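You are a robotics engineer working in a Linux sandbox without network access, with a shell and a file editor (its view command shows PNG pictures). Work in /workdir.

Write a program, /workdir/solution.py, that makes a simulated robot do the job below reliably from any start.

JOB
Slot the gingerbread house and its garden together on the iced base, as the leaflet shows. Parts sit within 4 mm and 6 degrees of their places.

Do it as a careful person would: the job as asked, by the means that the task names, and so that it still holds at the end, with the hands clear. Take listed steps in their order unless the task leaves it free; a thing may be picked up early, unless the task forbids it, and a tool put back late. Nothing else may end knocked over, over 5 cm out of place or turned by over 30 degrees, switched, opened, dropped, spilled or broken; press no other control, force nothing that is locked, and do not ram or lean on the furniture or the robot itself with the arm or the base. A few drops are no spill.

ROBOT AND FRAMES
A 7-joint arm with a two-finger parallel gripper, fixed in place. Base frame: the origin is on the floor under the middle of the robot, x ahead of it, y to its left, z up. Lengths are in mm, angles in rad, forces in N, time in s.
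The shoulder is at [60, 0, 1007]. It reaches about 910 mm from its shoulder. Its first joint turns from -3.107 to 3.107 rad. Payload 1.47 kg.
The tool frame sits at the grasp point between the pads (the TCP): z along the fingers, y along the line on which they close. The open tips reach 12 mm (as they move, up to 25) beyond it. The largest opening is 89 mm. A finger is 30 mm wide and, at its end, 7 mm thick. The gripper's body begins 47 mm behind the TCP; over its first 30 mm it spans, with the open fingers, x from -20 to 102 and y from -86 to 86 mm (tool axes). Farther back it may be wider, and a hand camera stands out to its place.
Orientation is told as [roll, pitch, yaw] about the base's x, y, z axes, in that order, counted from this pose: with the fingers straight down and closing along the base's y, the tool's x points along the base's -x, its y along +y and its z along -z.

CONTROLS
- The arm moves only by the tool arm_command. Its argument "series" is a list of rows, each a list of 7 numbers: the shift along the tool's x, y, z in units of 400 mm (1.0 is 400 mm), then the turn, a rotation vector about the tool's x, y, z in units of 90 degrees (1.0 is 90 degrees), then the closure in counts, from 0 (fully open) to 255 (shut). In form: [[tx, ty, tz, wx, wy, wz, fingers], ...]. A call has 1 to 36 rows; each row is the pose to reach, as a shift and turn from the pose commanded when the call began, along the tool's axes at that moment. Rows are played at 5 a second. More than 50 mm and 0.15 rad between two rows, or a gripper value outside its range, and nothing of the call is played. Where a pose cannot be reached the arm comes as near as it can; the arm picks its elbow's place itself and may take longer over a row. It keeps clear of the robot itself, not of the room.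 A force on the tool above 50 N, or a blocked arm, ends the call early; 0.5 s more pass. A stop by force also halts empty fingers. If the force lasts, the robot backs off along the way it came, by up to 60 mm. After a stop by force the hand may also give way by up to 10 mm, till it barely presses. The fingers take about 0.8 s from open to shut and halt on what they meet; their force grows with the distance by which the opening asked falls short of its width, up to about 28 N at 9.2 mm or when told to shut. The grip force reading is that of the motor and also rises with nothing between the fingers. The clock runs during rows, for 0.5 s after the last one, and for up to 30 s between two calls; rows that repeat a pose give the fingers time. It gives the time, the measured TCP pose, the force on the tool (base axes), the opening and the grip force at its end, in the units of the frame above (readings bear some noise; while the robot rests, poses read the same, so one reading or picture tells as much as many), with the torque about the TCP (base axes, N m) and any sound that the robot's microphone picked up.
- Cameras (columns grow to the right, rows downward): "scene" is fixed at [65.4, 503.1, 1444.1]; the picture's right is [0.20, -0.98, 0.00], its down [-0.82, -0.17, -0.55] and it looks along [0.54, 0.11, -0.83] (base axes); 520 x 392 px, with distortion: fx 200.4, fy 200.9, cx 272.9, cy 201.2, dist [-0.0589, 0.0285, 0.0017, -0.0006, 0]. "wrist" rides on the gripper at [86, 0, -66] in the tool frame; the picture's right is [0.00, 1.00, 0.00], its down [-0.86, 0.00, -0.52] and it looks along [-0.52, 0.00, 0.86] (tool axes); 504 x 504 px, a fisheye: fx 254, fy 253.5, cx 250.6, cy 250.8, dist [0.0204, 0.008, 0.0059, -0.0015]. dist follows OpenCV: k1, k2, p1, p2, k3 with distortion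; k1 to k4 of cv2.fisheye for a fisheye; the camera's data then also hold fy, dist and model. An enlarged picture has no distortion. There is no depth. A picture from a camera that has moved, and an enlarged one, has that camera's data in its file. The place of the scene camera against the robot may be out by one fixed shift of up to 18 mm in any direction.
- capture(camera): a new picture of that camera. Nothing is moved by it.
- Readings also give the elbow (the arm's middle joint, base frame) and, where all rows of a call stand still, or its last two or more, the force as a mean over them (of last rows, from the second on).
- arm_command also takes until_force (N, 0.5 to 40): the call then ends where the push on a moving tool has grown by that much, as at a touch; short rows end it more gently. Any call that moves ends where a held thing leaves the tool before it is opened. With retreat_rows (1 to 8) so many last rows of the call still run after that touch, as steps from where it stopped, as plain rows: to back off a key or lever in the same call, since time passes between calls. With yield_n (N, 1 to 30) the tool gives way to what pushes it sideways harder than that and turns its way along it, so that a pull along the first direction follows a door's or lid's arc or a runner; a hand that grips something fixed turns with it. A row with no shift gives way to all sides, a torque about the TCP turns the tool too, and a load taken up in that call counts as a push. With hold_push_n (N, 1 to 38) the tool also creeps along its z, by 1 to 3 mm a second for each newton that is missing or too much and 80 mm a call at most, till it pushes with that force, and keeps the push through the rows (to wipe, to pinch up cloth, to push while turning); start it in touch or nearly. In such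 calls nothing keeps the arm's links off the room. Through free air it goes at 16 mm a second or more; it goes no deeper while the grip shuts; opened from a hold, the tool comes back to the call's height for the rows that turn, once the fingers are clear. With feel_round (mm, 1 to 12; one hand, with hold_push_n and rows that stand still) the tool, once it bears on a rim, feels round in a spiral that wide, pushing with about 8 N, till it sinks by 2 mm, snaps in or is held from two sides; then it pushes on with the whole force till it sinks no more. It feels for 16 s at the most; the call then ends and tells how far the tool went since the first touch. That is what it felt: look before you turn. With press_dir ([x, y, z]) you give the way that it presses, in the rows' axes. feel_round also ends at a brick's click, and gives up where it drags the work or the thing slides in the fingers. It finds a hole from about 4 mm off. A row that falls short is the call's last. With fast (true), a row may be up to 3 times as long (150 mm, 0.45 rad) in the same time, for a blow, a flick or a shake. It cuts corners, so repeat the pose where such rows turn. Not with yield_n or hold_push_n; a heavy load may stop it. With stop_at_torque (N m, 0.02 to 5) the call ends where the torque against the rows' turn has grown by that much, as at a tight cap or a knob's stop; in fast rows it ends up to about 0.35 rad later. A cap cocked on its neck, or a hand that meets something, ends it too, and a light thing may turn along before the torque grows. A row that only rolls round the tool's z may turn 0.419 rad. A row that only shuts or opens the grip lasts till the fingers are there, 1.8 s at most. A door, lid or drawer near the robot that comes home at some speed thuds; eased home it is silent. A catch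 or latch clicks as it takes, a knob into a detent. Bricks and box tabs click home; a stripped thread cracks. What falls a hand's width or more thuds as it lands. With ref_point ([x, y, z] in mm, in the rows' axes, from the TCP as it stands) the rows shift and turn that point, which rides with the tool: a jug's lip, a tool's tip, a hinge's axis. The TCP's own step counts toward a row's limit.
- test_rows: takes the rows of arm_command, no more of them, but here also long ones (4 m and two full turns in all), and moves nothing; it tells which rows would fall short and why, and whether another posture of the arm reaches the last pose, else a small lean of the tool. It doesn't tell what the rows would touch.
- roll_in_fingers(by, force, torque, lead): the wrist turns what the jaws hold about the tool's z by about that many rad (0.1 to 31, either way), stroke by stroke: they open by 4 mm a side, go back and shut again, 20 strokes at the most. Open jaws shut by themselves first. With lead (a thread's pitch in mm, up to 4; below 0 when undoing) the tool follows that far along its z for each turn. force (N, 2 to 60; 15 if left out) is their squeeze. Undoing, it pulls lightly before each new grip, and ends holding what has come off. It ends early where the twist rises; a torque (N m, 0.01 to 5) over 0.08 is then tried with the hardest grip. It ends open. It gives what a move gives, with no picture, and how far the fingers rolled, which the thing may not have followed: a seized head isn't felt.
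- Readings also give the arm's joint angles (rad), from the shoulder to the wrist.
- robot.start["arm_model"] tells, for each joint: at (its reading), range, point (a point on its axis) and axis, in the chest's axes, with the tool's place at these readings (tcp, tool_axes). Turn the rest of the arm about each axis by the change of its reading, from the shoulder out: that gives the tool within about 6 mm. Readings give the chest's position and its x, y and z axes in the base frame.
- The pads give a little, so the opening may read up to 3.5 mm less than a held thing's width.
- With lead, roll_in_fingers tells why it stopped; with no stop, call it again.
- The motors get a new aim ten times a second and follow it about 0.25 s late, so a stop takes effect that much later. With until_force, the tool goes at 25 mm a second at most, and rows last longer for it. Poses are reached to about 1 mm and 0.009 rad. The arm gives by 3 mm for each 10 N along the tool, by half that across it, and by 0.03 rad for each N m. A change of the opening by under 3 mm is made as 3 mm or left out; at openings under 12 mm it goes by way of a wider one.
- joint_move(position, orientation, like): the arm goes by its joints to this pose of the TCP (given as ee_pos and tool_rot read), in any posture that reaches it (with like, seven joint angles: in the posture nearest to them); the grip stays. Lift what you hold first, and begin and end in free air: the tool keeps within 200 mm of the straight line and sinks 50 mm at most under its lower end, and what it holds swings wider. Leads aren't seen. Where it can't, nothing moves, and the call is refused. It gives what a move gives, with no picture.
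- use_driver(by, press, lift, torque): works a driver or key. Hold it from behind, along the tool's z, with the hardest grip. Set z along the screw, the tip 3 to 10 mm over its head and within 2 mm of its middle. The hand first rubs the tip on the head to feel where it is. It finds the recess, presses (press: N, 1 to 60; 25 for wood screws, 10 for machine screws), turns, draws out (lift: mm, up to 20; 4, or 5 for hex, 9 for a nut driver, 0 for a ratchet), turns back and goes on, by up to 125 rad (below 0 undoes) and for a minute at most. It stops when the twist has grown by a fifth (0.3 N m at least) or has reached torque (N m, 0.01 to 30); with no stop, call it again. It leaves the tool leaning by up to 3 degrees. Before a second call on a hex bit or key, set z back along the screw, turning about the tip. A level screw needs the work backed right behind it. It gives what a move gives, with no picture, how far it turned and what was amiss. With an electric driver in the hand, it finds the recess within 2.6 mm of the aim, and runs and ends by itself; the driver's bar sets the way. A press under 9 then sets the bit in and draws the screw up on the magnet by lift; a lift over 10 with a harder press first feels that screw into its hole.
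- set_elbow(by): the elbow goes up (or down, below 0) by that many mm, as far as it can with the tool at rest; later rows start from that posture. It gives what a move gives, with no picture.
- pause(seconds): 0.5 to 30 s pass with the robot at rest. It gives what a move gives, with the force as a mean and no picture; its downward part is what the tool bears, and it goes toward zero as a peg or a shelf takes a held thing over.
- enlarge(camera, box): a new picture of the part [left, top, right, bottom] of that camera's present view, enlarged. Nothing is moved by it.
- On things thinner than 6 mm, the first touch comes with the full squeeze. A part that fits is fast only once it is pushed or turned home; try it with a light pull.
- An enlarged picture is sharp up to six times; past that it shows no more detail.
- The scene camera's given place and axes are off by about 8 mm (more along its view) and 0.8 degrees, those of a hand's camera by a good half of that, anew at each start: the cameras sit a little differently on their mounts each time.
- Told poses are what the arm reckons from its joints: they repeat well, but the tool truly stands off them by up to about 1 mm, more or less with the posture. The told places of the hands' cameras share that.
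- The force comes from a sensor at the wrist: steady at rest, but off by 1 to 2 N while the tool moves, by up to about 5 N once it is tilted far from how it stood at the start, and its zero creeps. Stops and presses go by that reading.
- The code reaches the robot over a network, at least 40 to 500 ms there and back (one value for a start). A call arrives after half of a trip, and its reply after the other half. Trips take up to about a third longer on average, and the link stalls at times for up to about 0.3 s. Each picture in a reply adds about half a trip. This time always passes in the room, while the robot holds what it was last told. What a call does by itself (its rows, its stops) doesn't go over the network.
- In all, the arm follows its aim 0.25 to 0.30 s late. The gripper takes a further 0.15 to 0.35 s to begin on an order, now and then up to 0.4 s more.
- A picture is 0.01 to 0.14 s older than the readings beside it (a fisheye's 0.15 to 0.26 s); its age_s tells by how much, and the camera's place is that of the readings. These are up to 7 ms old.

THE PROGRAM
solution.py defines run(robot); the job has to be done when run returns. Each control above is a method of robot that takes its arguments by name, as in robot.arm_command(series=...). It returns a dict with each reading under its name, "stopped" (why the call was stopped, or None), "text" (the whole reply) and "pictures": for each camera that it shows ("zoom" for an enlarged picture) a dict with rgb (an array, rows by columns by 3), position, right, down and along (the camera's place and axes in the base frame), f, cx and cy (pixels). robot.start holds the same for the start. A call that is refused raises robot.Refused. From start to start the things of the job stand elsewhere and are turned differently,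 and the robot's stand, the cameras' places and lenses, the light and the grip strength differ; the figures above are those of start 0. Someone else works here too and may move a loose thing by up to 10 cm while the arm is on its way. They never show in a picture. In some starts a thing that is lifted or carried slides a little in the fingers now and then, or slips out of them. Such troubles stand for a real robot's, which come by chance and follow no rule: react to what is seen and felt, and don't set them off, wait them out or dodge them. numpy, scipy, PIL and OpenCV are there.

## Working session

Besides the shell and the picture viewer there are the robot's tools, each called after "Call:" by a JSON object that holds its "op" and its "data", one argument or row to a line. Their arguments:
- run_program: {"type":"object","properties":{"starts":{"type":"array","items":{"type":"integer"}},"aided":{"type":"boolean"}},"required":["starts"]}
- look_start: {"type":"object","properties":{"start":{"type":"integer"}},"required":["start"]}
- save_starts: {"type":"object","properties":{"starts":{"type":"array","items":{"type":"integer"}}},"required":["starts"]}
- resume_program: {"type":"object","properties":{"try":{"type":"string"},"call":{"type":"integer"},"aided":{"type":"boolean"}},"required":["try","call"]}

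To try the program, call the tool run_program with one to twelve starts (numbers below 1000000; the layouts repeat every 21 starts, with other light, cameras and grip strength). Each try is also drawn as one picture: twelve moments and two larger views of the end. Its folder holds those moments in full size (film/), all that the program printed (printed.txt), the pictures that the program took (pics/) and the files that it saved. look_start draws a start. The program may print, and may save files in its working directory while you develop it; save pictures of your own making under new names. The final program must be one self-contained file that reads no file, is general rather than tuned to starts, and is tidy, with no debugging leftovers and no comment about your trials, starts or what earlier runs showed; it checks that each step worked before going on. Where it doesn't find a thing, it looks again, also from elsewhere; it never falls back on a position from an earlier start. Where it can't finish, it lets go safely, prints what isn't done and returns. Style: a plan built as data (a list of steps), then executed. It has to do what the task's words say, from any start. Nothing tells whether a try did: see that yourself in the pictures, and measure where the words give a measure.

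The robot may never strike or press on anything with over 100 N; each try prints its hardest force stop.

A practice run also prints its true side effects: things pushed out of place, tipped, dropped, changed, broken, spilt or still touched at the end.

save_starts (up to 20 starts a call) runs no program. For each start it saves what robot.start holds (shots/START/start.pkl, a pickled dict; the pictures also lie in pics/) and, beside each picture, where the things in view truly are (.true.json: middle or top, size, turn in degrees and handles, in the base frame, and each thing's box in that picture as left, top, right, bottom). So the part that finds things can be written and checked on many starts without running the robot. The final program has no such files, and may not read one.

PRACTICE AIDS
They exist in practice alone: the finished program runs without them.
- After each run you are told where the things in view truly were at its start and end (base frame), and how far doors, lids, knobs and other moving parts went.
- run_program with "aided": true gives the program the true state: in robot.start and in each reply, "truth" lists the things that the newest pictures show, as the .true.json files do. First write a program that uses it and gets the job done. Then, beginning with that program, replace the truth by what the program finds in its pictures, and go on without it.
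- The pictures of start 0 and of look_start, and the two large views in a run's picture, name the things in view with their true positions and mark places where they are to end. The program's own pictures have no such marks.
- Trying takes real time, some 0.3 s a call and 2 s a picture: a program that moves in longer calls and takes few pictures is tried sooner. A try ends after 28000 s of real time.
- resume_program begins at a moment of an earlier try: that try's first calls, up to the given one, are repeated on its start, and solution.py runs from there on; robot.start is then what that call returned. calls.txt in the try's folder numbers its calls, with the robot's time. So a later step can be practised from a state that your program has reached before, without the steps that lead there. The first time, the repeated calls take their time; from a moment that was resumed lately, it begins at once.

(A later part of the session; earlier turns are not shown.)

```bash
cd /workdir; sed -n 1,330p src/70_scene.py
```

```text
# ---------------------------------------------------------------------------------------------
# Looking, and getting about
# ---------------------------------------------------------------------------------------------

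class Eyes:
    """Takes the pictures."""

    def __init__(self, robot, arm):
        self.robot, self.arm, self.wide = robot, arm, robot.start["pictures"]
        self.told_mount = inverse(arm.pose) @ told_pose(self.wide["wrist"])
        self.cameras = {"wrist": Camera(self.told_mount), "scene": Camera(np.eye(4))}
        for name, camera in self.cameras.items():
            camera.gains = grey_gains(self.wide[name]["rgb"])

    def view(self, name, picture):
        carrier = Frame(self.arm.pose if name == "wrist" else told_pose(picture))
        shape = hand(round(self.arm.opening))[name == "scene"]
        return View(picture, self.cameras[name], carrier, Body("hand", shape, self.arm.pose))

    def look(self, name, points=None):
        """A view from that camera, enlarged round the points where they are in sight."""
        wide = self.view(name, self.wide[name])
        places = np.zeros((0, 2)) if points is None else wide.project(points)
        places = places[wide.shows(places, 0)]
        if len(places):
            size = int(np.clip(np.ptp(places, axis=0).max(), 84, 300))
            corner = np.clip((places.min(0) + places.max(0) - size) / 2, 0, (wide.width - size, wide.height - size))
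            left, top = corner.astype(int).tolist()
            picture = self.robot.enlarge(camera=name, box=[left, top, left + size, top + size])["pictures"]["zoom"]
        else:
            picture = self.robot.capture(camera=name)["pictures"][name]
        if name == "wrist":
            self.arm.sighted(told_pose(picture) @ inverse(self.told_mount))
        return self.view(name, picture)


def around(body, margin):
    """The corners of a box round the body."""
    return carry(body.pose, list(product(*zip(body.shape.low - margin, body.shape.high + margin))))


def side_in_sight(part, lenses, bodies):
    """How much of a part's side, or of the snowman's face, can be seen from each of the lenses' places."""
    points = carry(part.pose, part.shape.points[::len(part.shape.points) // 24 + 1])
    sights = unit(lenses[:, None] - points)
    rays = points[:, None] + sights[:, :, None] * np.arange(5, 125, 5)[:, None]
    size, facing = part.shape.high - part.shape.low, sights @ part.pose[:3, :2]
    seen = -2 * facing[..., 1] if part.kind is SNOWMEN else np.abs(facing) @ unit(size[1::-1])
    for body in bodies:
        if body is not part and body.shape.distance(carry(inverse(body.pose), points), 90).min() < 90:
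            seen *= body.shape.distance(carry(inverse(body.pose), rays), 1).min(-1) > 0
    return seen.mean(1)


class Mover:
    """Takes the hand, and what it holds, from place to place without touching anything."""

    ROOM = 16.0
    LENS = np.array([86.0, 0.0, -66.0])
    UNSEEN = (Body("loose things", TABLE, shift(z=TABLE_HEIGHT + 52)),)

    def __init__(self, arm, bodies):
        self.arm, self.kinematics, self.bodies = arm, arm.kinematics, bodies

    def room(self, poses, cap=ROOM, also=()):
        arm, poses = self.arm, np.reshape(poses, (-1, 4, 4))
        others = [body for body in self.bodies if not body.rides_on(arm.tool)] + list(also)
        moving = [(hand(round(arm.opening))[1], np.eye(4))]
        moving += [(body.shape, inverse(arm.pose) @ body.pose) for body in self.bodies if body.rides_on(arm.tool)]
        return np.min([clearance(shape, poses @ T, others, cap) for shape, T in moving], 0)

    def reaches(self, poses):
        return self.kinematics.postures(poses)[1].max() < np.inf

    def passable(self, poses, room):
        steps = np.array(steps_through(poses, 12, 0.08))
        return self.kinematics.stretch(steps).max() < 642 and self.room(steps, room + 0.1).min() >= room

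    def ways_out(self, T):
        """Poses in free air to which a straight move leads from the pose, with their distances, the nearest first."""
        room, outward = min(6, self.room(T)[0]) - 1, self.kinematics.outward(T[:3, 3])
        moves = np.array(list(product((0, 35, 70, 110, 160, 230), (0, 60, 140, -70))))
        distances = np.abs(moves) @ (1, 1.5)
        ways = np.array([shift(*(lift * Z - pull * outward)) @ T for lift, pull in moves])
        free = (self.kinematics.postures(ways)[1] < np.inf) & (self.room(ways, also=self.UNSEEN) >= self.ROOM)
        return [(distances[k], ways[k]) for k in np.argsort(distances) if free[k] and (
            distances[k] == 0 or self.kinematics.stretch(T) > 640 or self.passable([T, ways[k]], room))]

    def route(self, goal):
        """Poses that lead to the goal; none if no way is free."""
        arm = self.arm
        windings, (distance, angle) = arm.windings(goal, self.kinematics.postures(goal)[0][0]), apart(arm.pose, goal)
        if distance < 130 and angle < 0.5 and not windings:
            if self.passable([arm.pose, goal], min(6, *self.room([arm.pose, goal])) - 1.5):
                return [goal]
        pairs = product(self.ways_out(arm.pose), self.ways_out(goal))
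        for (_, out), (_, back) in sorted(pairs, key=lambda pair: pair[0][0] + pair[1][0]):
            sweep = arm.sweep(out, back, windings)
            if self.reaches(sweep[::2]) and self.passable(sweep, self.ROOM - 1):
                return sweep + [goal]
        return []

    def travel(self, goal):
        arm = self.arm
        if not self.reaches(goal):
            raise Trouble("a pose is out of reach")
        for attempt in range(3):
            if self.kinematics.swivel(arm.joints) > 0.35:
                arm.raise_elbow()
            if attempt == 2 or (arm.is_tangled() and (attempt or apart(arm.pose, goal)[0] > 130)):
                self.untangle()
            route = self.route(goal)
            if route and arm.follow(route):
                return
            if arm.stopped if route else not self.ways_out(goal):
                break
        raise Trouble("the arm didn't get through")

    def lookout(self, heading, lean):
        """The pose, high up, from which the hand camera looks over the table in that direction."""
        foot = shift(*self.kinematics.points[1, :2]) @ turn(Z, np.clip(heading, -2, 2))
        return foot @ shift(330 + 160 * lean, 0, TABLE_HEIGHT + 370) @ tool_turn(0, lean)

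    def untangle(self):
        """Goes by the joints, in short stages and along the clearest curve, into the usual posture high up."""
        arm, kinematics = self.arm, self.kinematics
        arm.follow([way for _, way in self.ways_out(arm.pose)[:1]])
        goal = kinematics.postures(self.lookout(bearing(kinematics.outward(arm.pose[:3, 3])), 0))[0][0]
        bulges = np.random.default_rng(0).normal(size=(120, 1, 7)) * np.linspace(0, 0.7, 120)[:, None, None]
        shares = np.linspace(0, 1, 17)[1:, None] ** 1.5
        curves = arm.joints + shares * (goal - arm.joints) + np.sin(np.pi * shares ** 0.7) * bulges
        curves = np.clip(curves, kinematics.low - 0.1, kinematics.high + 0.1)
        tools, points, _ = kinematics.forward(curves.reshape(-1, 7))
        inward = np.linalg.norm(np.stack([tools[:, :2, 3], points[:, 6, :2]]) - kinematics.points[1, :2], axis=2).min(0)
        danger = (ramp(-self.room(tools, 50), -50, 0) ** 2 + ramp(-inward, -260, -120) ** 2
                  + ramp(-points[:, 3, 2], -TABLE_HEIGHT - 220, -TABLE_HEIGHT - 80) ** 2)
        best = np.argmin(danger.reshape(len(curves), -1).sum(1) + 0.1 * np.linalg.norm(bulges[:, 0], axis=1))
        for k, (T, joints) in enumerate(zip(tools.reshape(len(curves), -1, 4, 4)[best], curves[best]), 1):
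            if k == len(shares) or np.abs(joints - arm.joints).max() > 0.3:
                if not arm.jump(T, joints) and arm.stopped:
                    break

    def vantages(self, point, distances, part=None):
        """Goes to one pose after another from which the hand camera sees the point, each from a new side.

        With a part, it prefers poses that show the part's side.
        """
        outward, used = bearing(self.kinematics.outward(point)), []
        leans = [(0, 0), (40, 0), (55, 0)] + [(25, towards) for towards in range(0, 360, 60)]
        turns = np.array([tool_turn(outward + yaw * DEG, lean * DEG, outward + towards * DEG)
                          for yaw in range(-140, 141, 35) for lean, towards in leans])
        sights = unit([(-0.18, 0, 1)] + ([(-0.3, -0.8, 1), (-0.3, 0.8, 1)] if part else []))

        def angles(A, B):
            return np.arccos(np.clip((np.einsum("kij,ij->k", A[:, :3, :3], B[:3, :3]) - 1) / 2, -1, 1))

        for distance in distances:
            poses = np.concatenate([shift(*point) @ turns @ shift(*-self.LENS - distance * sight) for sight in sights])
            lenses = carry_many(poses, self.LENS[None])[:, 0]
            costs = self.kinematics.postures(poses)[1] + 0.5 * leaning(poses) + 0.3 * angles(poses, self.arm.pose)
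            for T, lens in used:
                costs += 2 * ramp(-angles(poses, T), -1.6, 0) + 3 * ramp(unit(lenses - point) @ unit(lens - point), 0.8, 1)
            if part:
                costs -= 7 * side_in_sight(part, lenses, self.bodies)
            costs[self.room(poses, 30) < 30] = np.inf
            for k in np.argsort(costs)[:min(6, np.isfinite(costs).sum())]:
                try:
                    self.travel(poses[k])
                except Trouble:
                    continue
                used.append((poses[k], lenses[k]))
                yield
                break

    def overview(self, heading, lean):
        T = self.lookout(heading, lean)
        if self.arm.pose[2, 3] < TABLE_HEIGHT + 340 or not self.arm.jump(T, self.kinematics.postures(T)[0][0]):
            self.travel(T)


# ---------------------------------------------------------------------------------------------
# Keeping track of where things are
# ---------------------------------------------------------------------------------------------

# Each board's shape, its marks while nothing has been taken from it, and those that last.
BOARDS = {"base": (BASE, BASE_MARKS, BASE_MARKS), "rack": (RACK, FULL_RACK_MARKS, RACK_MARKS),
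          "tray": (TRAY, FULL_TRAY_MARKS, TRAY_MARKS)}
ON_TABLE = freedom((5, 5, 0.03), (0.03, 0.03, 1.5))
JUST_MEASURED = freedom((1.5, 1.5, 0.03), (0.03, 0.03, 0.4))
UNDER_HAND = freedom((5, 5, 1), (0.15, 0.15, 1.5))
UPSETS = (np.eye(4), rocked(X, 11), rocked(X, -11), shift(z=DEPTH), rocked(Y, 7), rocked(Y, -7))


class Scene:
    """Finds the things on the table and measures them."""

    def __init__(self, eyes, mover):
        self.eyes, self.mover, self.bodies = eyes, mover, mover.bodies
        self.table = Body("table", TABLE, shift(z=TABLE_HEIGHT))
        self.boards = {name: Body(name, shape, np.eye(4)) for name, (shape, *_) in BOARDS.items()}
        self.base, self.leaflet = self.boards["base"], Body("leaflet", LEAFLET, np.eye(4))
        self.parts = [Part(step, step.stock, self.boards[step.board]) if step.board else Part(step, np.eye(4))
                      for step in PLAN]
        self.bodies.append(self.table)
        self.surveyed = False

    def load(self, board):
        return [board] + [part for part in self.parts if part.parent is board]

    def know(self, *bodies):
        self.bodies += [body for body in bodies if body not in self.bodies]

    def forget(self, body):
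        self.bodies[:] = [other for other in self.bodies if other is not body]

    def fit(self, views, bodies, free, reach, priors=None):
        """A fit in which boards lie level on the table, and the fixed camera may be a little off."""
        level = {board: spot(*board.position[:2], self.table.position[2] - board.shape.low[2], bearing(board.pose[:, 0]))
                 for board in self.boards.values() if board in free}
        fixed = self.eyes.cameras["scene"]
        if any(view.camera is fixed for view in views):
            free = {fixed: freedom(1.5, 0.02)} | free
        return Fit(views, bodies, free, self.bodies, reach, level | (priors or {}))

    def look_over(self, turns, lean=25):
        """Wide views of the table from high up, round the direction of the base."""
        heading, views = bearing(self.mover.kinematics.outward(self.base.position)), []
        for angle in turns:
            with suppress(Trouble):
                self.mover.overview(heading + angle * DEG, lean * DEG)
            views.append(self.eyes.look("wrist"))
        return views

    def survey(self):
        """Finds the boards and the leaflet, and calibrates both cameras on them."""
        eyes, height = self.eyes, self.table.position[2]
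        first = [eyes.view(name, picture) for name, picture in eyes.wide.items()]
        self.base.local = max((vote([view], BASE_MARKS, height) for view in first), key=lambda found: found[0])[1]
        views = self.look_over((0,), 50) + self.look_over((40, 0, -40))
        for board in self.boards.values():
            self.guess_board(board, views)
            self.know(*self.load(board))
        self.leaflet.local = vote(views, LEAFLET_MARKS, height, 100, 6)[1]
        if clearance(LEAFLET, self.leaflet.pose, self.boards.values(), 5)[0] > -5:
            self.know(self.leaflet)
        for board in self.boards.values():
            self.find_board(board, self.calibrate if board is self.base else self.measure_board)
        self.calibrate_fixed_camera()
        self.surveyed = True
        return views

    def guess_board(self, board, views):
        _, at_first, lasting = BOARDS[board.name]
        pattern, near = (lasting, board.pose) if self.surveyed else (at_first, None)
        board.local = vote(views, pattern, self.table.position[2], near=near)[1] @ shift(z=BOARD)

    def find_board(self, board, measure):
        """Measures a board where it should be; if it isn't there, looks for it, farther round each time."""
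        last = board.local
        for turns in ((), (0, 40, -40), (80, 20, -20, -80), (120, 60, -60, -120)):
            if turns:
                self.guess_board(board, self.look_over(turns))
            if measure(board):
                return
            board.local = last
        raise Trouble(f"the {board.name} isn't to be seen")

    def calibrate(self, base):
        """Measures the base from several sides, and with it the hand camera's mount and colour cast."""
        camera, views, fit = self.eyes.cameras["wrist"], [], None
        for _ in self.mover.vantages(base.position, (320, 220, 220, 220)):
            views.append(self.eyes.look("wrist", around(base, 10)))
            if len(views) == 1:
                self.balance(views[0])
                if self.fit(views, [base], {base: freedom(10, (0.5, 0.5, 3))}, 14).support(base)[1] < 0.5:
                    return False
        if len(views) > 2:
            fit = self.fit(views, [base], {base: freedom(10, (0.05, 0.05, 3)), camera: freedom(5, 0.6)}, 10,
                           {camera: self.eyes.told_mount})
            self.table.local = shift(z=base.position[2] + BASE.low[2])
        return fit is not None and fit.support(base)[1] > 0.6

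    def balance(self, view):
        """Sets a camera's gains so that the icing on the base is white."""
        cells = np.array(list(product(range(-120, 121, 4), range(-100, 101, 4), [0])))
        places = view.project(carry(self.base.pose, cells))
        columns, rows = places[view.shows(places)].astype(int).T
        if len(rows) > 200:
            view.camera.gains = grey_gains(view.picture["rgb"][rows, columns])
            view.balance()

    def calibrate_fixed_camera(self):
        camera = self.eyes.cameras["scene"]
        views = [self.eyes.look("scene", around(board, 25)) for board in self.boards.values()]
        self.balance(views[0])
        for view in views:
            view.balance()
        seen, guessed = vote(views[:1], BASE_MARKS, self.table.position[2])
        offset = self.base.position - guessed[:3, 3] - BOARD * Z
        if seen > 0.5 and np.linalg.norm(offset) < 50:
            camera.local = shift(*(offset @ views[0].pose[:3, :3]))
        bodies = [body for board in self.boards.values() for body in self.load(board)]
        self.fit(views, bodies, {camera: freedom(15, 1)}, 14, {camera: np.eye(4)})

    def measure_board(self, board):
        """Measures a board and what stands on it from above. Tells whether it is there."""
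        for _ in self.mover.vantages(carry(board.pose, board.shape.centre), (320, 260)):
            view = self.eyes.look("wrist", around(board, 20))
            fit = self.fit([view], self.load(board), {board: freedom((10, 10, 1.5), (0.15, 0.15, 3))}, 16)
            found, shares = np.array([fit.support(body) for body in self.load(board)]).T
            if (found[0] > 80 and shares[0] > 0.65) or found.sum() > 0.5 * (found / (shares + 1e-9)).sum() + 20:
                return True
        return False

    def misfits(self, board):
        """The parts on a board that a look from above doesn't show as they should be."""
        for _ in self.mover.vantages(carry(board.pose, board.shape.centre), (300,)):
            fit = self.fit([self.eyes.look("wrist", around(board, 20))], self.load(board), {board: ON_TABLE}, 8)
            return [part for part in self.load(board)[1:] if fit.support(part)[1] < 0.5]
        return []

    def measure(self, part, closely):
        """Measures a part where it should be, or from afar its board. Tells whether it is there."""
        board = part.parent
        view = self.eyes.look("wrist", around(part, 90 if board and not closely else 30))
        if not board:
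            part.put(part.pose, Frame(shift(*part.middle)))
            fit = self.fit([view], [part], {part.parent: ON_TABLE}, 6 if closely else 10)
        elif closely:
            fit = self.fit([view], self.load(board), {part: part.kind.play, board: JUST_MEASURED}, 3.5)
```

```bash
cd /workdir; sed -n 330,560p src/70_scene.py; cat src/75_insert.py
```

```text
            fit = self.fit([view], self.load(board), {part: part.kind.play, board: JUST_MEASURED}, 3.5)
        else:
            fit = self.fit([view], self.load(board), {board: ON_TABLE}, 10)
        found = fit.finds(part) or (board and not closely and fit.finds(board))
        if not found:
            fit.undo()
        part.put(part.pose, board)
        return found

    def measure_held(self, part, place, wary):
        """Measures how the part lies in the fingers, and the board under it. Tells whether the board is there.

        The hand camera judges heights poorly. So the part is taken to sit as deep in the fingers as it
        did, unless a wary look with both cameras shows plainly that it has slid.
        """
        board, goal, hold = place.parent, Body("", part.shape, place.goal()), part.parent
        near = [body for body in self.load(board)[1:] if np.linalg.norm(body.position - goal.position) < 110]
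        view = self.eyes.look("wrist", np.r_[around(part, 8), around(goal, 20)])

        def fitted(views, slid, reach):
            free = {board: UNDER_HAND, hold: hold.play(slid)} | {body: freedom(0.5, 0.3) for body in near}
            fit = self.fit(views, [board, part] + near, free, reach, {hold: hold.likeliest()})
            found = any(fit.finds(body) for body in [board] + near)
            fit.undo(near if found else free)
            return fit, found

        if wary and hold.flat:
            fit, _ = fitted([view, self.eyes.look("scene", around(goal, 70))], True, 8)
            slip = between(fit.before[hold], hold.local)
            if not (fit.finds(part) and (hold.felt or slip[2] < -4 or abs(slip[4]) > 2.3 * DEG)):
                hold.local = fit.before[hold]
        fit, found = fitted([view], False, 5)
        if part.kind is CANES and hold.flat:
            self.count_stripes(view, part, fit.before[hold])
        hold.measured |= found
        return found

    def count_stripes(self, view, cane, before):
        """Finds the tilt of a held cane. Its stripes look alike, so the fit starts from several."""
        hold, results = cane.parent, []
        start = before @ shift(y=between(before, hold.local)[1])
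        for angle in (0, 3, -3, 6, -6):
            hold.local = start @ turn(Y, angle * DEG)
            fit = self.fit([view], [cane], {hold: freedom((1.5, 0.05, 0.02), (0.15, 3, 0.15))}, 2.5, {hold: start})
            results.append((fit.support(cane)[0] * (1 - 0.01 * abs(angle)), hold.local))
        hold.local = max(results, key=lambda result: result[0])[1]

    def examine(self, part, from_here=False):
        """Tells whether a part is about where it should be, and measures it."""
        if part.kind is not SNOWMEN:
            return bool(self.look_round(part, from_here))
        for _ in range(3):
            views = self.look_round(part)
            if not views:
                return False
            before = part.pose
            if not self.find_nose(part, views):
                part.local = part.local @ turn(Z, 120 * DEG)
            if apart(before, part.pose)[1] < 25 * DEG:
                break
        return True

    def look_round(self, part, from_here=False):
        """Measures a part from two sides. Returns the views, if they show it."""
        points, board = around(part, 25), part.parent
        views = [self.eyes.look("wrist", points)] if from_here else []
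        for _ in self.mover.vantages(points.mean(0), [200] * (2 - len(views)), part):
            views.append(self.eyes.look("wrist", points))
        if not views:
            return []
        free = {part: part.kind.misfit if board else freedom(3, 5)}
        if board:
            free |= {board: ON_TABLE} | {view.carrier: freedom(0.5, 0.12) for view in views}
        believed, best, found = part.local, 0.0, {}
        for k, upset in enumerate(UPSETS):
            part.local = believed @ upset
            fit = self.fit(views, self.load(board) if board else [part], free, 6)
            share = fit.support(part)[1] - 0.15 * (k > 0)
            if fit.finds(part) and share > max(best, 0.4) and not (board and fit.doubts(part)):
                best, found = share, {frame: frame.local for frame in free}
            fit.undo()
            if best > 0.65:
                break
        for frame, local in ({part: believed} | found).items():
            frame.local = local
        if found and not board:
            self.lay_level(part)
        return views if found else []

    def relief(self):
        """The height of the table, or of a board, in each cell of the map, and whether a slot is there."""
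        height = self.table.position[2]
        low, high = (np.array([board.shape.distance(carry(inverse(board.pose), plane(height + z))) < 0
                               for board in self.boards.values()]) for z in (4, 16))
        relief = np.max([np.where(cells, board.position[2], height) for cells, board in zip(low, self.boards.values())], 0)
        return relief, maximum_filter((low & ~high).any(0), 3)

    def lay_level(self, part):
        """Takes a part that is seen all but at rest on the table or on a board to lie just so."""
        up, middle = part.level_side(), part.middle
        if up is not None:
            T = stood(part.shape, turn(np.cross(up, Z), 1) @ pose(part.pose[:3, :3]))
            ground = [self.table] + list(self.boards.values())
            for floor in [body.position[2] for body in ground]:
                there = shift(*middle[:2], floor) @ T
                if abs(carry(there, part.shape.centre)[2] - middle[2]) < 3:
                    if abs(clearance(part.shape, there, ground, 1)[0]) < 0.5:
                        return part.put(there)

    def find(self, part, views=()):
        """Searches for a part that isn't where it should be. Tells whether it is found."""
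        self.forget(part)
        tried = []
        for point in self.hunches(part, views):
            if sum(np.linalg.norm(point - other) < 30 for other in tried) < 2:
                tried.append(point)
                if self.identify(part, point):
                    return True
        return False

    def hunches(self, part, views):
        """Where to look for a part: wherever something stands out, and on the boards.

        With no views to start from, the part was seen before, and the search spreads from there.
        """
        height, last = self.table.position[2] + 28, None if views else part.middle[:2]
        if not views:
            yield np.r_[last, height]
        for turns in ((0, 40, -40), (20, -20, -65, 65), (0, 45, 90, -45, -90)):
            points = list(self.oddities(views or self.look_over(turns), height)[:4])
            points += [np.r_[carry(board.pose, board.shape.centre)[:2], height] for board in self.boards.values()]
            yield from points if last is None else sorted(points, key=lambda point: np.linalg.norm(point[:2] - last))
            views = ()

    def oddities(self, views, height):
        """Points within reach where the views show something unknown on the table, the plainest first."""
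        known, cells = [body for body in self.bodies if body is not self.table], plane(height)
        busy, seen = sum(corners_and_curves(view, view.cover(known + [view.hand], 4) | view.cover(
            [body for body in known if body is self.leaflet], 20), height) for view in views)
        reach = np.linalg.norm((cells - self.mover.kinematics.points[1])[..., :2], axis=-1)
        score = busy / (seen + 1) * (reach > 250) * (reach < 950)
        for body in known:
            if body.parent is None:
                margin = 28 if body is self.leaflet else 8
                score *= body.shape.distance(carry(inverse(body.pose), cells - 18 * Z), 30) > margin
        peaks = (score == maximum_filter(score, 19)) & (score > 0.03)
        return cells[peaks][np.argsort(-score[peaks])]

    def identify(self, part, point):
        """Looks from several sides whether the part is near the point, and measures how it lies.

        Where something like it shows, but not how it lies, it looks again, at that thing's side.
        """
        views = []
        for count, radius in ((3, 140), (2, part.shape.radius + 55), (2, part.shape.radius + 55)):
            area = point + np.c_[np.r_[circle(radius), circle(radius / 2)], np.zeros(48)]
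            vantages = self.mover.vantages(point, [240] * count, part if views else None)
            views = views[-2:] + [self.eyes.look("wrist", area) for _ in vantages]
            likely, fits = self.recognise(part, point, views) if len(views) > 1 else (False, False)
            if fits:
                self.know(part)
                if part.kind is SNOWMEN:
                    self.find_nose(part, views)
                if self.examine(part):
                    return True
                self.forget(part)
            if not (likely or fits):
                return False
            point = part.middle
        return False

    def recognise(self, part, point, views):
        """Tells whether the views show something like the part, and whether its outline fits; if so, puts it there."""
        known = [body for body in self.bodies if body is not self.table]
        ghost, middle = Body(part.name, part.shape, np.eye(4)), shift(*part.shape.centre)

        def tried(T, reach=4):
            ghost.put(T, Frame(T @ middle))
            fit = Fit(views, [ghost], {ghost.parent: freedom(4, 6)}, self.bodies + [ghost], reach)
            found, share = fit.support(ghost)
            if part.kind is CANES:
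                share = min(share, 1.6 * fit.support(ghost, top=40)[1])
            gap = clearance(part.shape, ghost.pose, self.bodies, 10)[0]
            adrift = max(ramp(gap, 2.5, 8), ramp(-gap, 2, 4))
            found *= all(np.mean(body.shape.distance(carry(inverse(body.pose) @ ghost.pose, part.shape.points)) < 1) < 0.6
                         for body in known if isinstance(body, Part))
            found *= np.linalg.norm(ghost.position[:2] - self.mover.kinematics.points[1, :2]) < 950
            return found * share ** 2 * (1 - 0.8 * adrift), found > 30 and share > 0.55, ghost.pose

        def best(results):
            return max(results, key=lambda result: result[0])

        sheets = [Sheet(view, part.shape, point, known) for view in views]
        step = part.step
        homes = [self.base.pose @ step.place] + ([self.boards[step.board].pose @ step.stock] if step.board else [])
        poses = np.array(likely_poses(sheets, part.kind, point, homes, *self.relief()) + [part.pose])
        agreement = sum(sheet.agreement(poses) for sheet in sheets)
        first = best(map(tried, poses))
        alike = first[2] @ part.kind.lookalikes
        alike = alike[np.argsort(-sum(sheet.agreement(alike) for sheet in sheets))[:24]]
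        result = best([first, *map(tried, alike)])
        _, fits, T = result if result[1] else best([result] + [tried(T, 0.12 * part.shape.radius + 3) for T in poses])
        likely = agreement.max() > 0.3
        if fits or likely:
            part.put(T if fits else poses[agreement.argmax()])
        return likely, fits

    def find_nose(self, snowman, views):
        """Turns the snowman about his axis to where the views show his nose. Tells whether they do."""
        angles, nose = np.arange(0, 360, 1.5) * DEG, np.array([(0, -y, 38) for y in (12.2, 13.2, 14.2)])
        points = carry_many(snowman.pose @ np.array([turn(Z, angle) for angle in angles]), nose)
        score = np.zeros(len(angles))
        for view in views:
            depth, _ = view.trace(points[:, 1], [Body("", Shape(*SNOWMAN.solids[:-1]), snowman.pose)])
            clear = depth > np.linalg.norm(points[:, 1] - view.pose[:3, 3], axis=1)
            score += clear * likeness(ORANGE, view.sample(view.project(points))).mean(1)
        score = gaussian_filter1d(score, 2.5, mode="wrap")
        if score.max() > 0.25:
            snowman.local = snowman.local @ turn(Z, angles[score.argmax()])
        return score.max() > 0.25


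# ---------------------------------------------------------------------------------------------
# Setting a part in by sight and touch
# ---------------------------------------------------------------------------------------------

class Guess:
    """The odds of where an opening truly is, counted from where it is seen to be."""

    CELL = 0.1
    GRID = np.stack(np.meshgrid(*[np.arange(-50, 51) * CELL] * 2, indexing="ij"), -1)

    def __init__(self, window, across, doubt):
        """The sight is surer across the pads than along them."""
        self.window = window
        distance = np.hypot(self.GRID @ across / 0.7, self.GRID @ (across[1], -across[0]) / 1.1) / doubt
        self.odds, self.hints = (1 + distance ** 2 / 4) ** -3, 1.0

    def best(self):
        chance = uniform_filter(self.odds * (0.15 + self.hints), 2 * np.round(self.window / self.CELL) + 1, mode="constant")
        chance = gaussian_filter(chance, 0.3 / self.CELL, mode="constant")
        return self.GRID[np.unravel_index(chance.argmax(), chance.shape)]

    def rule_out(self, offset, widening, far_end, push):
        """Takes in that the part met something at the offset.

        far_end holds the log odds that its +x end did, and push is the sideways force on it.
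        """
        miss = offset - self.GRID
        along, across = np.moveaxis(expit((self.window + widening - np.abs(miss)) / 0.15), -1, 0)
        self.odds *= 0.05 + 0.5 * (1 - across) + across * (1 - along) * expit(far_end * np.sign(miss[..., 0]))
        self.odds /= self.odds.sum()
        self.hints *= np.minimum(1, 2 * expit(-2 * ramp(np.linalg.norm(push), 0.6, 1.6) * (miss @ unit(push))))


class Insertion:
    """Brings the held part over a place, lines it up by sight and lowers it by touch.

    Levels are heights over the place. The last rim that the part has to pass is sharp, so there it
    goes down step by step: at rest the wrist feels a touch too light to turn the part in the fingers.
    By then the part has sunk by about the give.
    """

    TOUCH, PRESS, STEP, GIVE = 1.3, 3.0, 1.2, 0.9

    def __init__(self, scene, part):
        self.scene, self.arm, self.part, self.hold = scene, scene.mover.arm, part, part.parent
        self.place, self.doubt = self.hold.place, 1 if self.hold.origin.parent else 1.5
        self.interlocks = self.place.entry > 2 * DEPTH
        self.rim = DEPTH if self.interlocks else self.place.entry

    def over(self, level, offset=(0, 0)):
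        """The tool's pose that has the part at that level and offset."""
        return self.place.goal(offset, level) @ inverse(self.part.pose) @ self.arm.pose

    def error(self):
        return between(self.place.pose, self.part.pose @ inverse(self.place.stance))

    def level(self):
        return self.error()[2]

    def check_grip(self):
        if not self.arm.holds(self.hold.width):
            raise Trouble(f"the {self.part.name} slipped out")

    def look(self, wary=False):
        """Measures the part and the base. Tells whether the part seems to have slid in the fingers."""
        self.check_grip()
        before = self.hold.local
        if not self.scene.measure_held(self.part, self.place, wary):
            raise Trouble("the base isn't where it was")
        slip = between(before, self.hold.local)
        return abs(slip[2]) > 2.5 or abs(slip[4]) > 3 * DEG

    def line_up(self, level, offset):
        for _ in range(3):
            if np.linalg.norm(self.error()[3:]) > 0.3 * DEG:
                self.arm.settle(self.over(level, offset), self.place.pose[:3, 2])

    def lower(self, level, offset, step):
        way = [self.over(self.level() - 1, offset), self.over(level, offset)]
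        return self.arm.follow(way, step=step, until_force=self.PRESS)

    def lift(self, level):
        self.arm.follow([shift(*(level - self.level()) * self.place.pose[:3, 2]) @ self.arm.pose], step=2.5)

    def load(self, rest):
        """The force and the torque on the tool since it read so, in the place's axes."""
        return (self.arm.wrench - rest) @ self.place.pose[:3, :3]

    def feel_down(self, top, bottom, offset):
        """Steps down till the part bears on something. Tells whether it does."""
        rest = self.arm.wrench
        return any(not self.arm.send([self.over(level, offset)] * 3) or self.load(rest)[0, 2] > self.TOUCH
                   for level in np.arange(top, bottom, -self.STEP))

    def probe(self, offset):
        """Lowers the part at the offset till it meets something. Returns the load then."""
        rest = self.arm.wrench
        if self.level() > self.rim + 9:
            if self.interlocks and self.level() > self.place.entry:
                self.line_up(self.place.entry + 5, offset)
            if not self.lower(self.rim + 5, offset, 1.8):
                return self.load(rest)
            self.look()
        self.line_up(self.rim + 4.5, offset)
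        rest = self.arm.wrench
        if not self.feel_down(self.rim + 2 * self.STEP, self.rim - 4, offset):
            self.lower(-2.5, offset, 0.9)
        return self.load(rest)

    def sound(self, top):
        """Touches the base beside the opening, till sight and touch agree on how far the part reaches down.

        Tells whether they differed.
        """
        beside = (0, 8)
        for attempt in range(3):
            self.lift(top)
            self.arm.follow([self.over(top, beside)], step=2.5, swing=0.03)
            self.feel_down(top - self.STEP, self.rim - 12, beside)
            self.check_grip()
            early, top = self.level() - self.rim + self.GIVE, self.rim + 8
            if abs(early) < 2:
                self.lift(self.rim + 4.5)
                return attempt > 0
            self.hold.let_out(early)
            self.lift(top)
            self.look(wary=True)
        return True

    def far_end(self, force, torque):
        """The log odds that the foot of the part was met at its +x end, and not at the other."""
        points, goal = carry(self.place.stance, self.part.shape.points), self.place.pose
        half = points[points[:, 2] < 1, 0].max() * (self.rim == DEPTH)
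        x, _, z = carry(inverse(goal), self.arm.pose[:3, 3]) - self.error()[:3]
        spot_x = x + (-z * force[0] - torque[1]) / max(force[2], self.TOUCH)
        return np.clip(2 * half * spot_x / 30 ** 2, -2.5, 2.5)

    def first_guess(self):
        return Guess(self.place.window, unit(self.hold.pose[:3, 1] @ self.place.pose[:3, :2]), self.doubt)

    def may_let_go(self, attempt):
        """Tells whether the part is in, or at least so far between its fellows that it can't fall.

        With each touch it may creep up in the fingers, so later it has to go deeper.
        """
        early = self.level() - self.rim
        if self.interlocks and attempt > 4:
            return early < 3
        return early < (14 if not self.rim else -4.8 if attempt < 3 else -7.2)

    def run(self):
        """Tells whether the part went in."""
        entry, in_slot = self.place.entry, self.place.entry == DEPTH
        self.scene.mover.travel(self.over(entry + 18))
        if self.place.parent is None:
            self.lower(0.8, (0, 0), 1.2)
            return True
        if self.look(wary=True) and in_slot:
            self.sound(self.rim + 14)
        elif apart(self.arm.pose, self.over(entry + 14))[0] > 6:
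            self.arm.follow([self.over(entry + 16)], step=4)
        guess = self.first_guess()
        for attempt in range(6 if self.hold.lay_level else 14):
            force, torque = self.probe(guess.best())
            self.check_grip()
            if self.may_let_go(attempt):
                return True
            early = self.level() - self.rim + self.GIVE
            guess.rule_out(self.error()[:2], 1.2 * (early > 15), self.far_end(force, torque), force[:2])
            if self.interlocks and 2.5 < early < 14:
                self.hold.let_out(early)
                guess = self.first_guess()
            elif in_slot and (abs(early) > 2 or attempt % 5 == 1) and self.sound(self.level() + DEPTH + 3):
                guess = self.first_guess()
            self.lift(max(self.level(), self.rim) + 4.5)
            if self.look(wary=attempt % 2 or self.hold.felt) and in_slot:
                self.sound(self.rim + 9)
        return False
```

```bash
cd /workdir; cat dev/hooks.py; cat dev/drops.py dev/b45.py; cat dev/story.sh; cat dev/mkresume.py
```

```text
# ---- development hooks ----
import pickle, traceback, time as _time
np.set_printoptions(precision=2, suppress=True, linewidth=200)
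DEV = dict(n=0, t=0.0, truth={}, log=open('dev.log', 'w'))
def LOG(*a):
    print('%6.1f' % DEV['t'], *a, file=DEV['log'], flush=True)
def dg(s): return np.r_[s[:3], s[3:] / DEG]
def _draw(view, outlines):
    im = np.ascontiguousarray(view.picture['rgb'][..., ::-1]).copy()
    for o in outlines:
        if o.view is not view: continue
        u = view.project(carry(o.body.pose, o.points)); m = o.matched()
        for p, g in zip(u, m):
            cv2.circle(im, tuple(np.clip(np.round(p * 4), -9999, 9999).astype(int).tolist()), 4, (255, 255, 0) if g > .3 else (255, 0, 255), -1, cv2.LINE_AA, 2)
    return cv2.resize(im, (504, 504 * im.shape[0] // im.shape[1]))
_fit = Fit.__init__
def _fit2(self, views, bodies, free, scenery, reach, priors=None):
    before = {f: f.local for f in free}; t0 = _time.process_time()
    DEV['n'] += 1
    _fit(self, views, bodies, free, scenery, reach, priors)
    ims = [_draw(v, self.outlines) for v in views[:4]]; h = max(i.shape[0] for i in ims)
    cv2.imwrite('fit%03d.jpg' % DEV['n'], np.hstack([np.pad(i, ((0, h - i.shape[0]), (0, 0), (0, 0))) for i in ims]), [1, 88])
    sup = ' '.join('%s %d/%.2f' % (b.name.replace(' ', '_'), *self.support(b)) for b in bodies if self.support(b)[0] > 0 or b in free or b.parent in free and type(b.parent) is Hold)
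    LOG('  fit%03d' % DEV['n'], '%.1fs' % (_time.process_time() - t0), sup[:230])
    for f in list(free)[:3]:
        LOG('       ', getattr(f, 'name', type(f).__name__), dg(between(before[f], f.local)), ('IH %s' % dg(between(f.first, f.local))) if type(f) is Hold else '')
Fit.__init__ = _fit2
_vote = vote
def vote(views, pattern, *a, **k):
    s, T = _vote(views, pattern, *a, **k); LOG('  vote', len(views), len(pattern), '%.2f' % s, T[:2, 3], '%.0f' % (bearing(T[:, 0]) / DEG)); return s, T
_take = Arm.take
def _take2(self, reply, aim=None):
    DEV['t'] = reply['t']; DEV['reply'] = reply; _take(self, reply, aim)
    if self.stopped: LOG('  STOP', str(self.stopped)[:70], reply['ft_force'], 'w', self.opening)
    elif aim is not None and apart(aim, self.pose)[0] > 3: LOG('  SHORT', dg(between(aim, self.pose)), self.joints, reply['text'][-150:].replace('\n', ' '))
Arm.take = _take2
_choose = choose_transfer
def choose_transfer(k, part, *a):
    t0 = _time.process_time(); tr = _choose(k, part, *a)
    LOG('  grip', None if tr is None else (tr.grip[:3, 3].round(), tr.grip[:3, 0].round(1), 'lean %.0f %.0f cost %.1f' % (lean_of(part.pose @ tr.grip) / DEG, lean_of(tr.place.goal() @ tr.grip) / DEG, tr.cost), 'w', tr.width, 'to', carry(inverse(DEV['B'].base.pose), tr.place.position).round()), '%.1fs' % (_time.process_time() - t0)); return tr
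def _wrap(cls, name, after=None):
    f = getattr(cls, name)
    def g(self, *a, **k):
        r = f(self, *a, **k); after(self, a, k, r); return r
    setattr(cls, name, g)
def _held(arm):
    B = DEV['B']
    for p in B.scene.parts:
        if p.rides_on(arm.tool):
            return min((dg(between(B.base.pose @ p.step.place @ y, p.pose)) for y in p.kind.symmetries), key=lambda s: abs(s[3:]).max())
_wrap(Arm, 'follow', lambda s, a, k, r: k.get('until_force') and LOG('  guarded', r, _held(s), DEV['reply']['ft_force']))
_wrap(Arm, 'settle', lambda s, a, k, r: LOG('  settle', _held(s)))
_wrap(Arm, 'fingers', lambda s, a, k, r: s.grip_force > 1 and s.opening > 3 and LOG('  closed', s.opening, 'F', DEV['reply']['grip_force'], 'joints', s.joints))
_wrap(Scene, 'measure_held', lambda s, a, k, r: LOG('  held', _held(s.mover.arm), 'IH', dg(between(a[0].parent.first, a[0].parent.local)).round(1), 'w', s.mover.arm.opening, _truth(a[0])))
_wrap(Scene, 'examine', lambda s, a, k, r: LOG('  examined', r, min((dg(between(s.base.pose @ a[0].step.place @ y, a[0].pose)) for y in a[0].kind.symmetries), key=lambda s: abs(s[3:]).max()).round(1), _truth(a[0])))
_wrap(Scene, 'oddities', lambda s, a, k, r: LOG('  oddities', np.round(r[:6]).tolist()))
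_wrap(Scene, 'recognise', lambda s, a, k, r: LOG('  RECOGNISE', r, a[1].round(), a[0].middle.round(1), a[0].pose[2, :3], _truth(a[0])))
_wrap(Builder, 'way_up', lambda s, a, k, r: LOG('  way_up', r))
_wrap(Scene, 'find_nose', lambda s, a, k, r: LOG('  nose', r, a[0].position, a[0].pose[:3, 2], '%.1f' % (bearing(a[0].pose[:, 0]) / DEG)))
_wrap(Builder, 'drag', lambda s, a, k, r: LOG('  dragged, off goal', dg(between(a[1], a[0].pose))))
_wrap(Insertion, 'probe', lambda s, a, k, r: LOG('  PROBE', a[0], 'at', dg(s.error()), 'F', r[0], 'end %.1f' % s.far_end(*r)))
_route = Mover.route
def _route2(self, goal):
    t0 = _time.process_time(); r = _route(self, goal)
    if len(r) > 1: LOG('  route', (r[0][:3, 3] - self.arm.pose[:3, 3]).round(), (r[-2][:3, 3] - goal[:3, 3]).round(), '%.1fs' % (_time.process_time() - t0))
    return r
Mover.route = _route2
_adv = Builder.advance
def _adv2(self, part):
    if DEV.get('cur') is not part:
        LOG('MOVE', part.name); DEV['cur'] = part
    if not part.rides_on(self.arm.tool): _dump(self)
    _adv(self, part)
    if self.sits(part): LOG('DONE', part.name, min((dg(between(self.base.pose @ part.step.place @ y, part.pose)) for y in part.kind.symmetries), key=lambda s: abs(s[3:]).max()), 'rounds', part.rounds)
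Builder.advance = _adv2
_wrap(Insertion, 'sound', lambda s, a, k, r: LOG('  SOUNDED', r, 'IH', dg(between(s.hold.first, s.hold.local)).round(1)))
_wrap(Insertion, 'feel_down', lambda s, a, k, r: a[2][1] == 5 and LOG('  felt', r, '%.1f' % s.level()))
_wrap(Mover, 'untangle', lambda s, a, k, r: LOG('  UNTANGLED', s.arm.joints))
_wrap(Scene, 'misfits', lambda s, a, k, r: LOG('  misfits', a[0].name, [p.name for p in r]))
_wrap(Builder, 'inspect', lambda s, a, k, r: LOG('  inspected', a[0].name, s.sits(a[0])))
_wrap(Planner, 'slide', lambda s, a, k, r: LOG('  SLIDE plan', r and ((r.move @ a[0].pose[:3, :3]).round(), 'presses' if r.presses else 'pushes', 'lean %.0f' % (lean_of(a[0].pose @ r.grip) / DEG))))
_wrap(Builder, 'slide', lambda s, a, k, r: LOG('  SLID', a[0].middle.round(), 'vain', len(a[0].vain_slides)))
_wrap(Arm, 'send', lambda s, a, k, r: k.get('hold_push_n') and LOG('  pushed', r, len(a[0]), s.pose[:3, 3], s.wrench[0]))
_trouble = Trouble.__init__
def _trouble2(self, *a):
    LOG('TROUBLE', *a); _trouble(self, *a)
Trouble.__init__ = _trouble2
_init = Builder.__init__
def _init2(self, robot): DEV['B'] = self; _init(self, robot)
Builder.__init__ = _init2
_run = run
def run(robot):
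    try: _run(robot)
    except Exception as e:
        LOG(traceback.format_exc()); print('EXC', repr(e))
_elbow = Arm.raise_elbow
def _elbow2(self):
    q, t = self.joints, DEV['t']; _elbow(self); LOG('  elbow', q, self.joints, '%.1fs' % (DEV['t'] - t))
Arm.raise_elbow = _elbow2
_wrap(Arm, 'jump', lambda s, a, k, r: LOG('  jump', r, s.joints))
def pack(v): return dict(pic=v.picture, cam='wrist' if v.camera is DEV['B'].scene.eyes.cameras['wrist'] else 'scene', carrier=v.carrier.local, hand=v.hand.local, w=round(DEV['B'].arm.opening))
DEV['looks'] = []
def _look_after(s, a, k, v):
    B = DEV['B']
    DEV['looks'].append(dict(cam=a[0], carrier=v.carrier.local, hand=v.hand.local, w=round(s.arm.opening), t=DEV['t'], fit=DEV['n'] + 1, camlocal=v.camera.local, gains=v.camera.gains,
                             bodies=[(b.name, b.pose, getattr(b.parent, 'name', None if b.parent is None else 'held')) for b in B.scene.bodies]))
    pickle.dump(DEV['looks'], open('looks.pkl', 'wb'))
_wrap(Eyes, 'look', _look_after)

def _truth(p):
    """the true middle in the part's believed frame, and true yaw and tilt"""
    c = carry(p.pose, p.shape.centre); key = p.name.split()[-1]
    ts = [x for x in DEV['truth'] if key in x['name'] and np.linalg.norm(np.array(x['centre']) - c) < 30]
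    if not ts: return ''
    x = min(ts, key=lambda x: np.linalg.norm(np.array(x['centre']) - c))
    return 'TRUE %s yaw %.1f tilt %s' % (carry(inverse(p.pose), x['centre']).round(1) - p.shape.centre.round(1), (x['yaw'] - bearing(p.pose[:, 0]) / DEG + 90) % 180 - 90, x['tilt'])
class _Spy:
    def __init__(s, r): s.r = r
    def note(s, x): DEV['truth'] = x.get('truth', []) + [t for t in DEV['truth'] if DEV.get('tt') == DEV['t']]; DEV['tt'] = DEV['t']; return x
    def capture(s, **k): return s.note(s.r.capture(**k))
    def enlarge(s, **k): return s.note(s.r.enlarge(**k))
_wrap(Eyes, '__init__', lambda s, a, k, r: setattr(s, 'robot', _Spy(s.robot)))
_wrap(Scene, 'measure', lambda s, a, k, r: LOG('  measured', r, _truth(a[0])))

# ---- resuming ----
DEV['calls'] = 0; DEV['states'] = []
class _Robot:
    def __init__(s, r):
        s._r, s.start, s.Refused = r, dict(r.start), r.Refused
        if 'STATE' in globals():
            s.start.update(STATE['start']); DEV['calls'] = STATE['call']
            s.start['pictures'] = {k: s.capture(camera=k)['pictures'][k] for k in ('scene', 'wrist')}
    def __getattr__(s, name):
        f = getattr(s._r, name)
        def g(**k):
            DEV['calls'] += 1; r = f(**k)
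            if 'sound' in r['text'].lower() or 'hear' in r['text'].lower(): LOG('  SOUND', [l for l in r['text'].split('\n') if 'sound' in l.lower() or 'hear' in l.lower()])
            return r
        return g
_run2 = run
def run(robot): _run2(_Robot(robot))
def _dump(B):
    s = B.arm.robot.start
    DEV['states'].append(dict(t=DEV['t'], call=DEV['calls'], start={k: s[k] for k in ('arm_model', 'chest axes', 'chest position')},
        cams={k: (c.local, c.gains) for k, c in B.scene.eyes.cameras.items()},
        bodies=[(b.name, b.pose, getattr(b.parent, 'name', None)) for b in B.scene.bodies]))
    pickle.dump(DEV['states'], open('states.pkl', 'wb'))
def _restore(self):
    sc = self.scene; named = {b.name: b for b in sc.parts + list(sc.boards.values()) + [sc.table, sc.leaflet]}
    for k, (T, g) in STATE['cams'].items(): sc.eyes.cameras[k].local, sc.eyes.cameras[k].gains = T, g
    for n, T, p in STATE['bodies']: named[n].put(T)
    for n, T, p in STATE['bodies']:
        named[n].put(T, named.get(p)); sc.know(named[n])
if 'STATE' in globals(): Builder.prepare = _restore

def _work_on(self):
    """as work_off, but goes on after a step has failed"""
    P = self.scene.parts; failed = DEV.setdefault('failed', [])
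    needs = {3: (0, 1), 4: (0, 1), 6: (0, 1, 3, 4), 7: (0, 1, 3, 4), 8: (0, 1, 3, 4, 6, 7), 11: (9,), 12: (10,)}
    while undone := [p for k, p in enumerate(P) if not self.sits(p) and k not in failed and k in DEV.get('only', range(17)) and not set(needs.get(k, ())) & set(failed)]:
        part = max(undone, key=lambda part: part.rides_on(self.arm.tool)); part.rounds += 1
        if part.rounds > self.ROUNDS:
            LOG('FAILED', part.name); print('FAILED', part.name); failed.append(P.index(part))
            if part.rides_on(self.arm.tool): self.withdraw()
        else: self.advance(part)
    LOG('INSPECT')
Builder.work_off = _work_on
Builder.ROUNDS = 10
_insp = Builder.inspect
Builder.inspect = lambda s, p: p in s.scene.bodies and (p.parent or s.sits(p)) and _insp(s, p)

class _TimeUp(BaseException): pass
DEV['limit'] = 2300
_take3 = Arm.take
def _take4(self, reply, aim=None):
    _take3(self, reply, aim)
    if DEV['t'] > DEV['limit'] + (STATE['t'] if 'STATE' in globals() and 't' in STATE else 0): raise _TimeUp()
Arm.take = _take4
_run3 = run
def run(robot):
    try: _run3(robot)
    except _TimeUp: LOG('TIME UP'); print('TIME UP')

# ---- bench: lets each part go once on its way ----
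DEV.update(limit=6500, dropped=set(), drop_steps=range(17), drop_span=(2.5, 6.5), seed=0)
_pick = Builder.pick
def _pick2(self, part, transfer):
    k = self.scene.parts.index(part)
    DEV['arm_drop'] = k if k in DEV['drop_steps'] and k not in DEV['dropped'] else None
    _pick(self, part, transfer)
Builder.pick = _pick2
_hold = Hold.__init__
def _hold2(self, *a):
    _hold(self, *a); k = DEV.get('arm_drop')
    if k is not None:
        rng = np.random.default_rng([k, DEV['seed'], int(abs(DEV['B'].arm.robot.start['chest position'][2] * 10 + DEV['B'].base.position[0] // 5))])
        DEV['drop_at'] = DEV['t'] + rng.uniform(*DEV['drop_span']); DEV['dropped'].add(k); DEV['arm_drop'] = None
Hold.__init__ = _hold2
_getattr = _Robot.__getattr__
def _getattr2(s, name):
    g = _getattr(s, name)
    if name != 'arm_command': return g
    def h(**k):
        rows, arm = k['series'], DEV['B'].arm
        if DEV.get('drop_at') is None: return g(**k)
        j = max(int((DEV['drop_at'] - DEV['t']) / 0.2) - 2, 0)
        if j >= len(rows): return g(**k)
        DEV['drop_at'] = None
        if arm.grip_force < 1 or k.get('until_force'): return g(**k)
        g(series=rows[:j] + [r[:6] + [Arm.counts(arm.opening + 14)] for r in (rows + rows[-1:] * 5)[j:j + 5]])
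        r = dict(g(series=[[0] * 6 + [arm.closure]] * 2)); r['stopped'] = 'INJECTED drop, left the tool'
        return r
    return h
_Robot.__getattr__ = _getattr2

_init3 = Builder.__init__
def _init4(self, robot):
    _init3(self, robot)
    rng = np.random.default_rng([DEV['seed'], int(np.abs(robot.start['pictures']['wrist']['rgb']).astype(int).sum() % 100000)])
    DEV['drop_steps'] = sorted(rng.choice(DEV.get('pool', range(17)), DEV.get('count', 4), replace=False).tolist())
    LOG('DROPS', DEV['drop_steps'])
Builder.__init__ = _init4
DEV.update(limit=3300, drop_span=(2.3, 7.0), seed=1, count=4)
Builder.ROUNDS = 12
#!/bin/bash
# story.sh RUN t0 t1 [width] [max]
awk -v a=$2 -v b=$3 '$1>=a && $1<=b' /workdir/runs/$1/dev.log | grep -E "${6:-MOVE|DROPS|TROUBLE|RECOG|left the|DONE|FAILED|SLID|examined|closed|misfits|inspected|way_up|Error|SOUND }" | sed -E 's/np.float64//; s/np\.//g; s/array//g; s/ +/ /g; s/stopped in row//; s/the force on the tool changed by as much as was ask/force/; s/the held thing left the tool; the commanded pose is/LEFT/' | cut -c1-${4:-130} | head -${5:-70}
"""mkresume.py RUN t [RUN t ...]: writes dev/_state.py with the believed state at the first look after time t; prints the call to resume from"""
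exec(open('/workdir/dev/S.py').read())
import base64
run,t=sys.argv[1],float(sys.argv[2])
start=run.split('start')[1]
if os.path.exists(f'/workdir/runs/{run}/states.pkl'):
    S=min(pickle.load(open(f'/workdir/runs/{run}/states.pkl','rb')),key=lambda s:abs(s['t']-t))
else:
    L=looks(run); k=max(k for k,l in enumerate(L) if l['t']<=t+0.05)
    s0=pickle.load(open(f'/workdir/shots/{start}/start.pkl','rb'))
    cams={l['cam']:(l['camlocal'],l['gains']) for l in L[:k+2]}
    calls=[l.split() for l in open(f'/workdir/runs/{run}/calls.txt')]
    S=dict(t=t,bodies=L[k+1]['bodies'],cams=cams,start={k:s0[k] for k in ('arm_model','chest axes','chest position')},call=max(int(c[0]) for c in calls if float(c[1])<=t+0.05))
open('/workdir/dev/_state.py','w').write('import pickle, base64\nSTATE = pickle.loads(base64.b64decode(%r))\n'%base64.b64encode(pickle.dumps(S)))
print('resume at call',S['call'],'t',S['t'])
```

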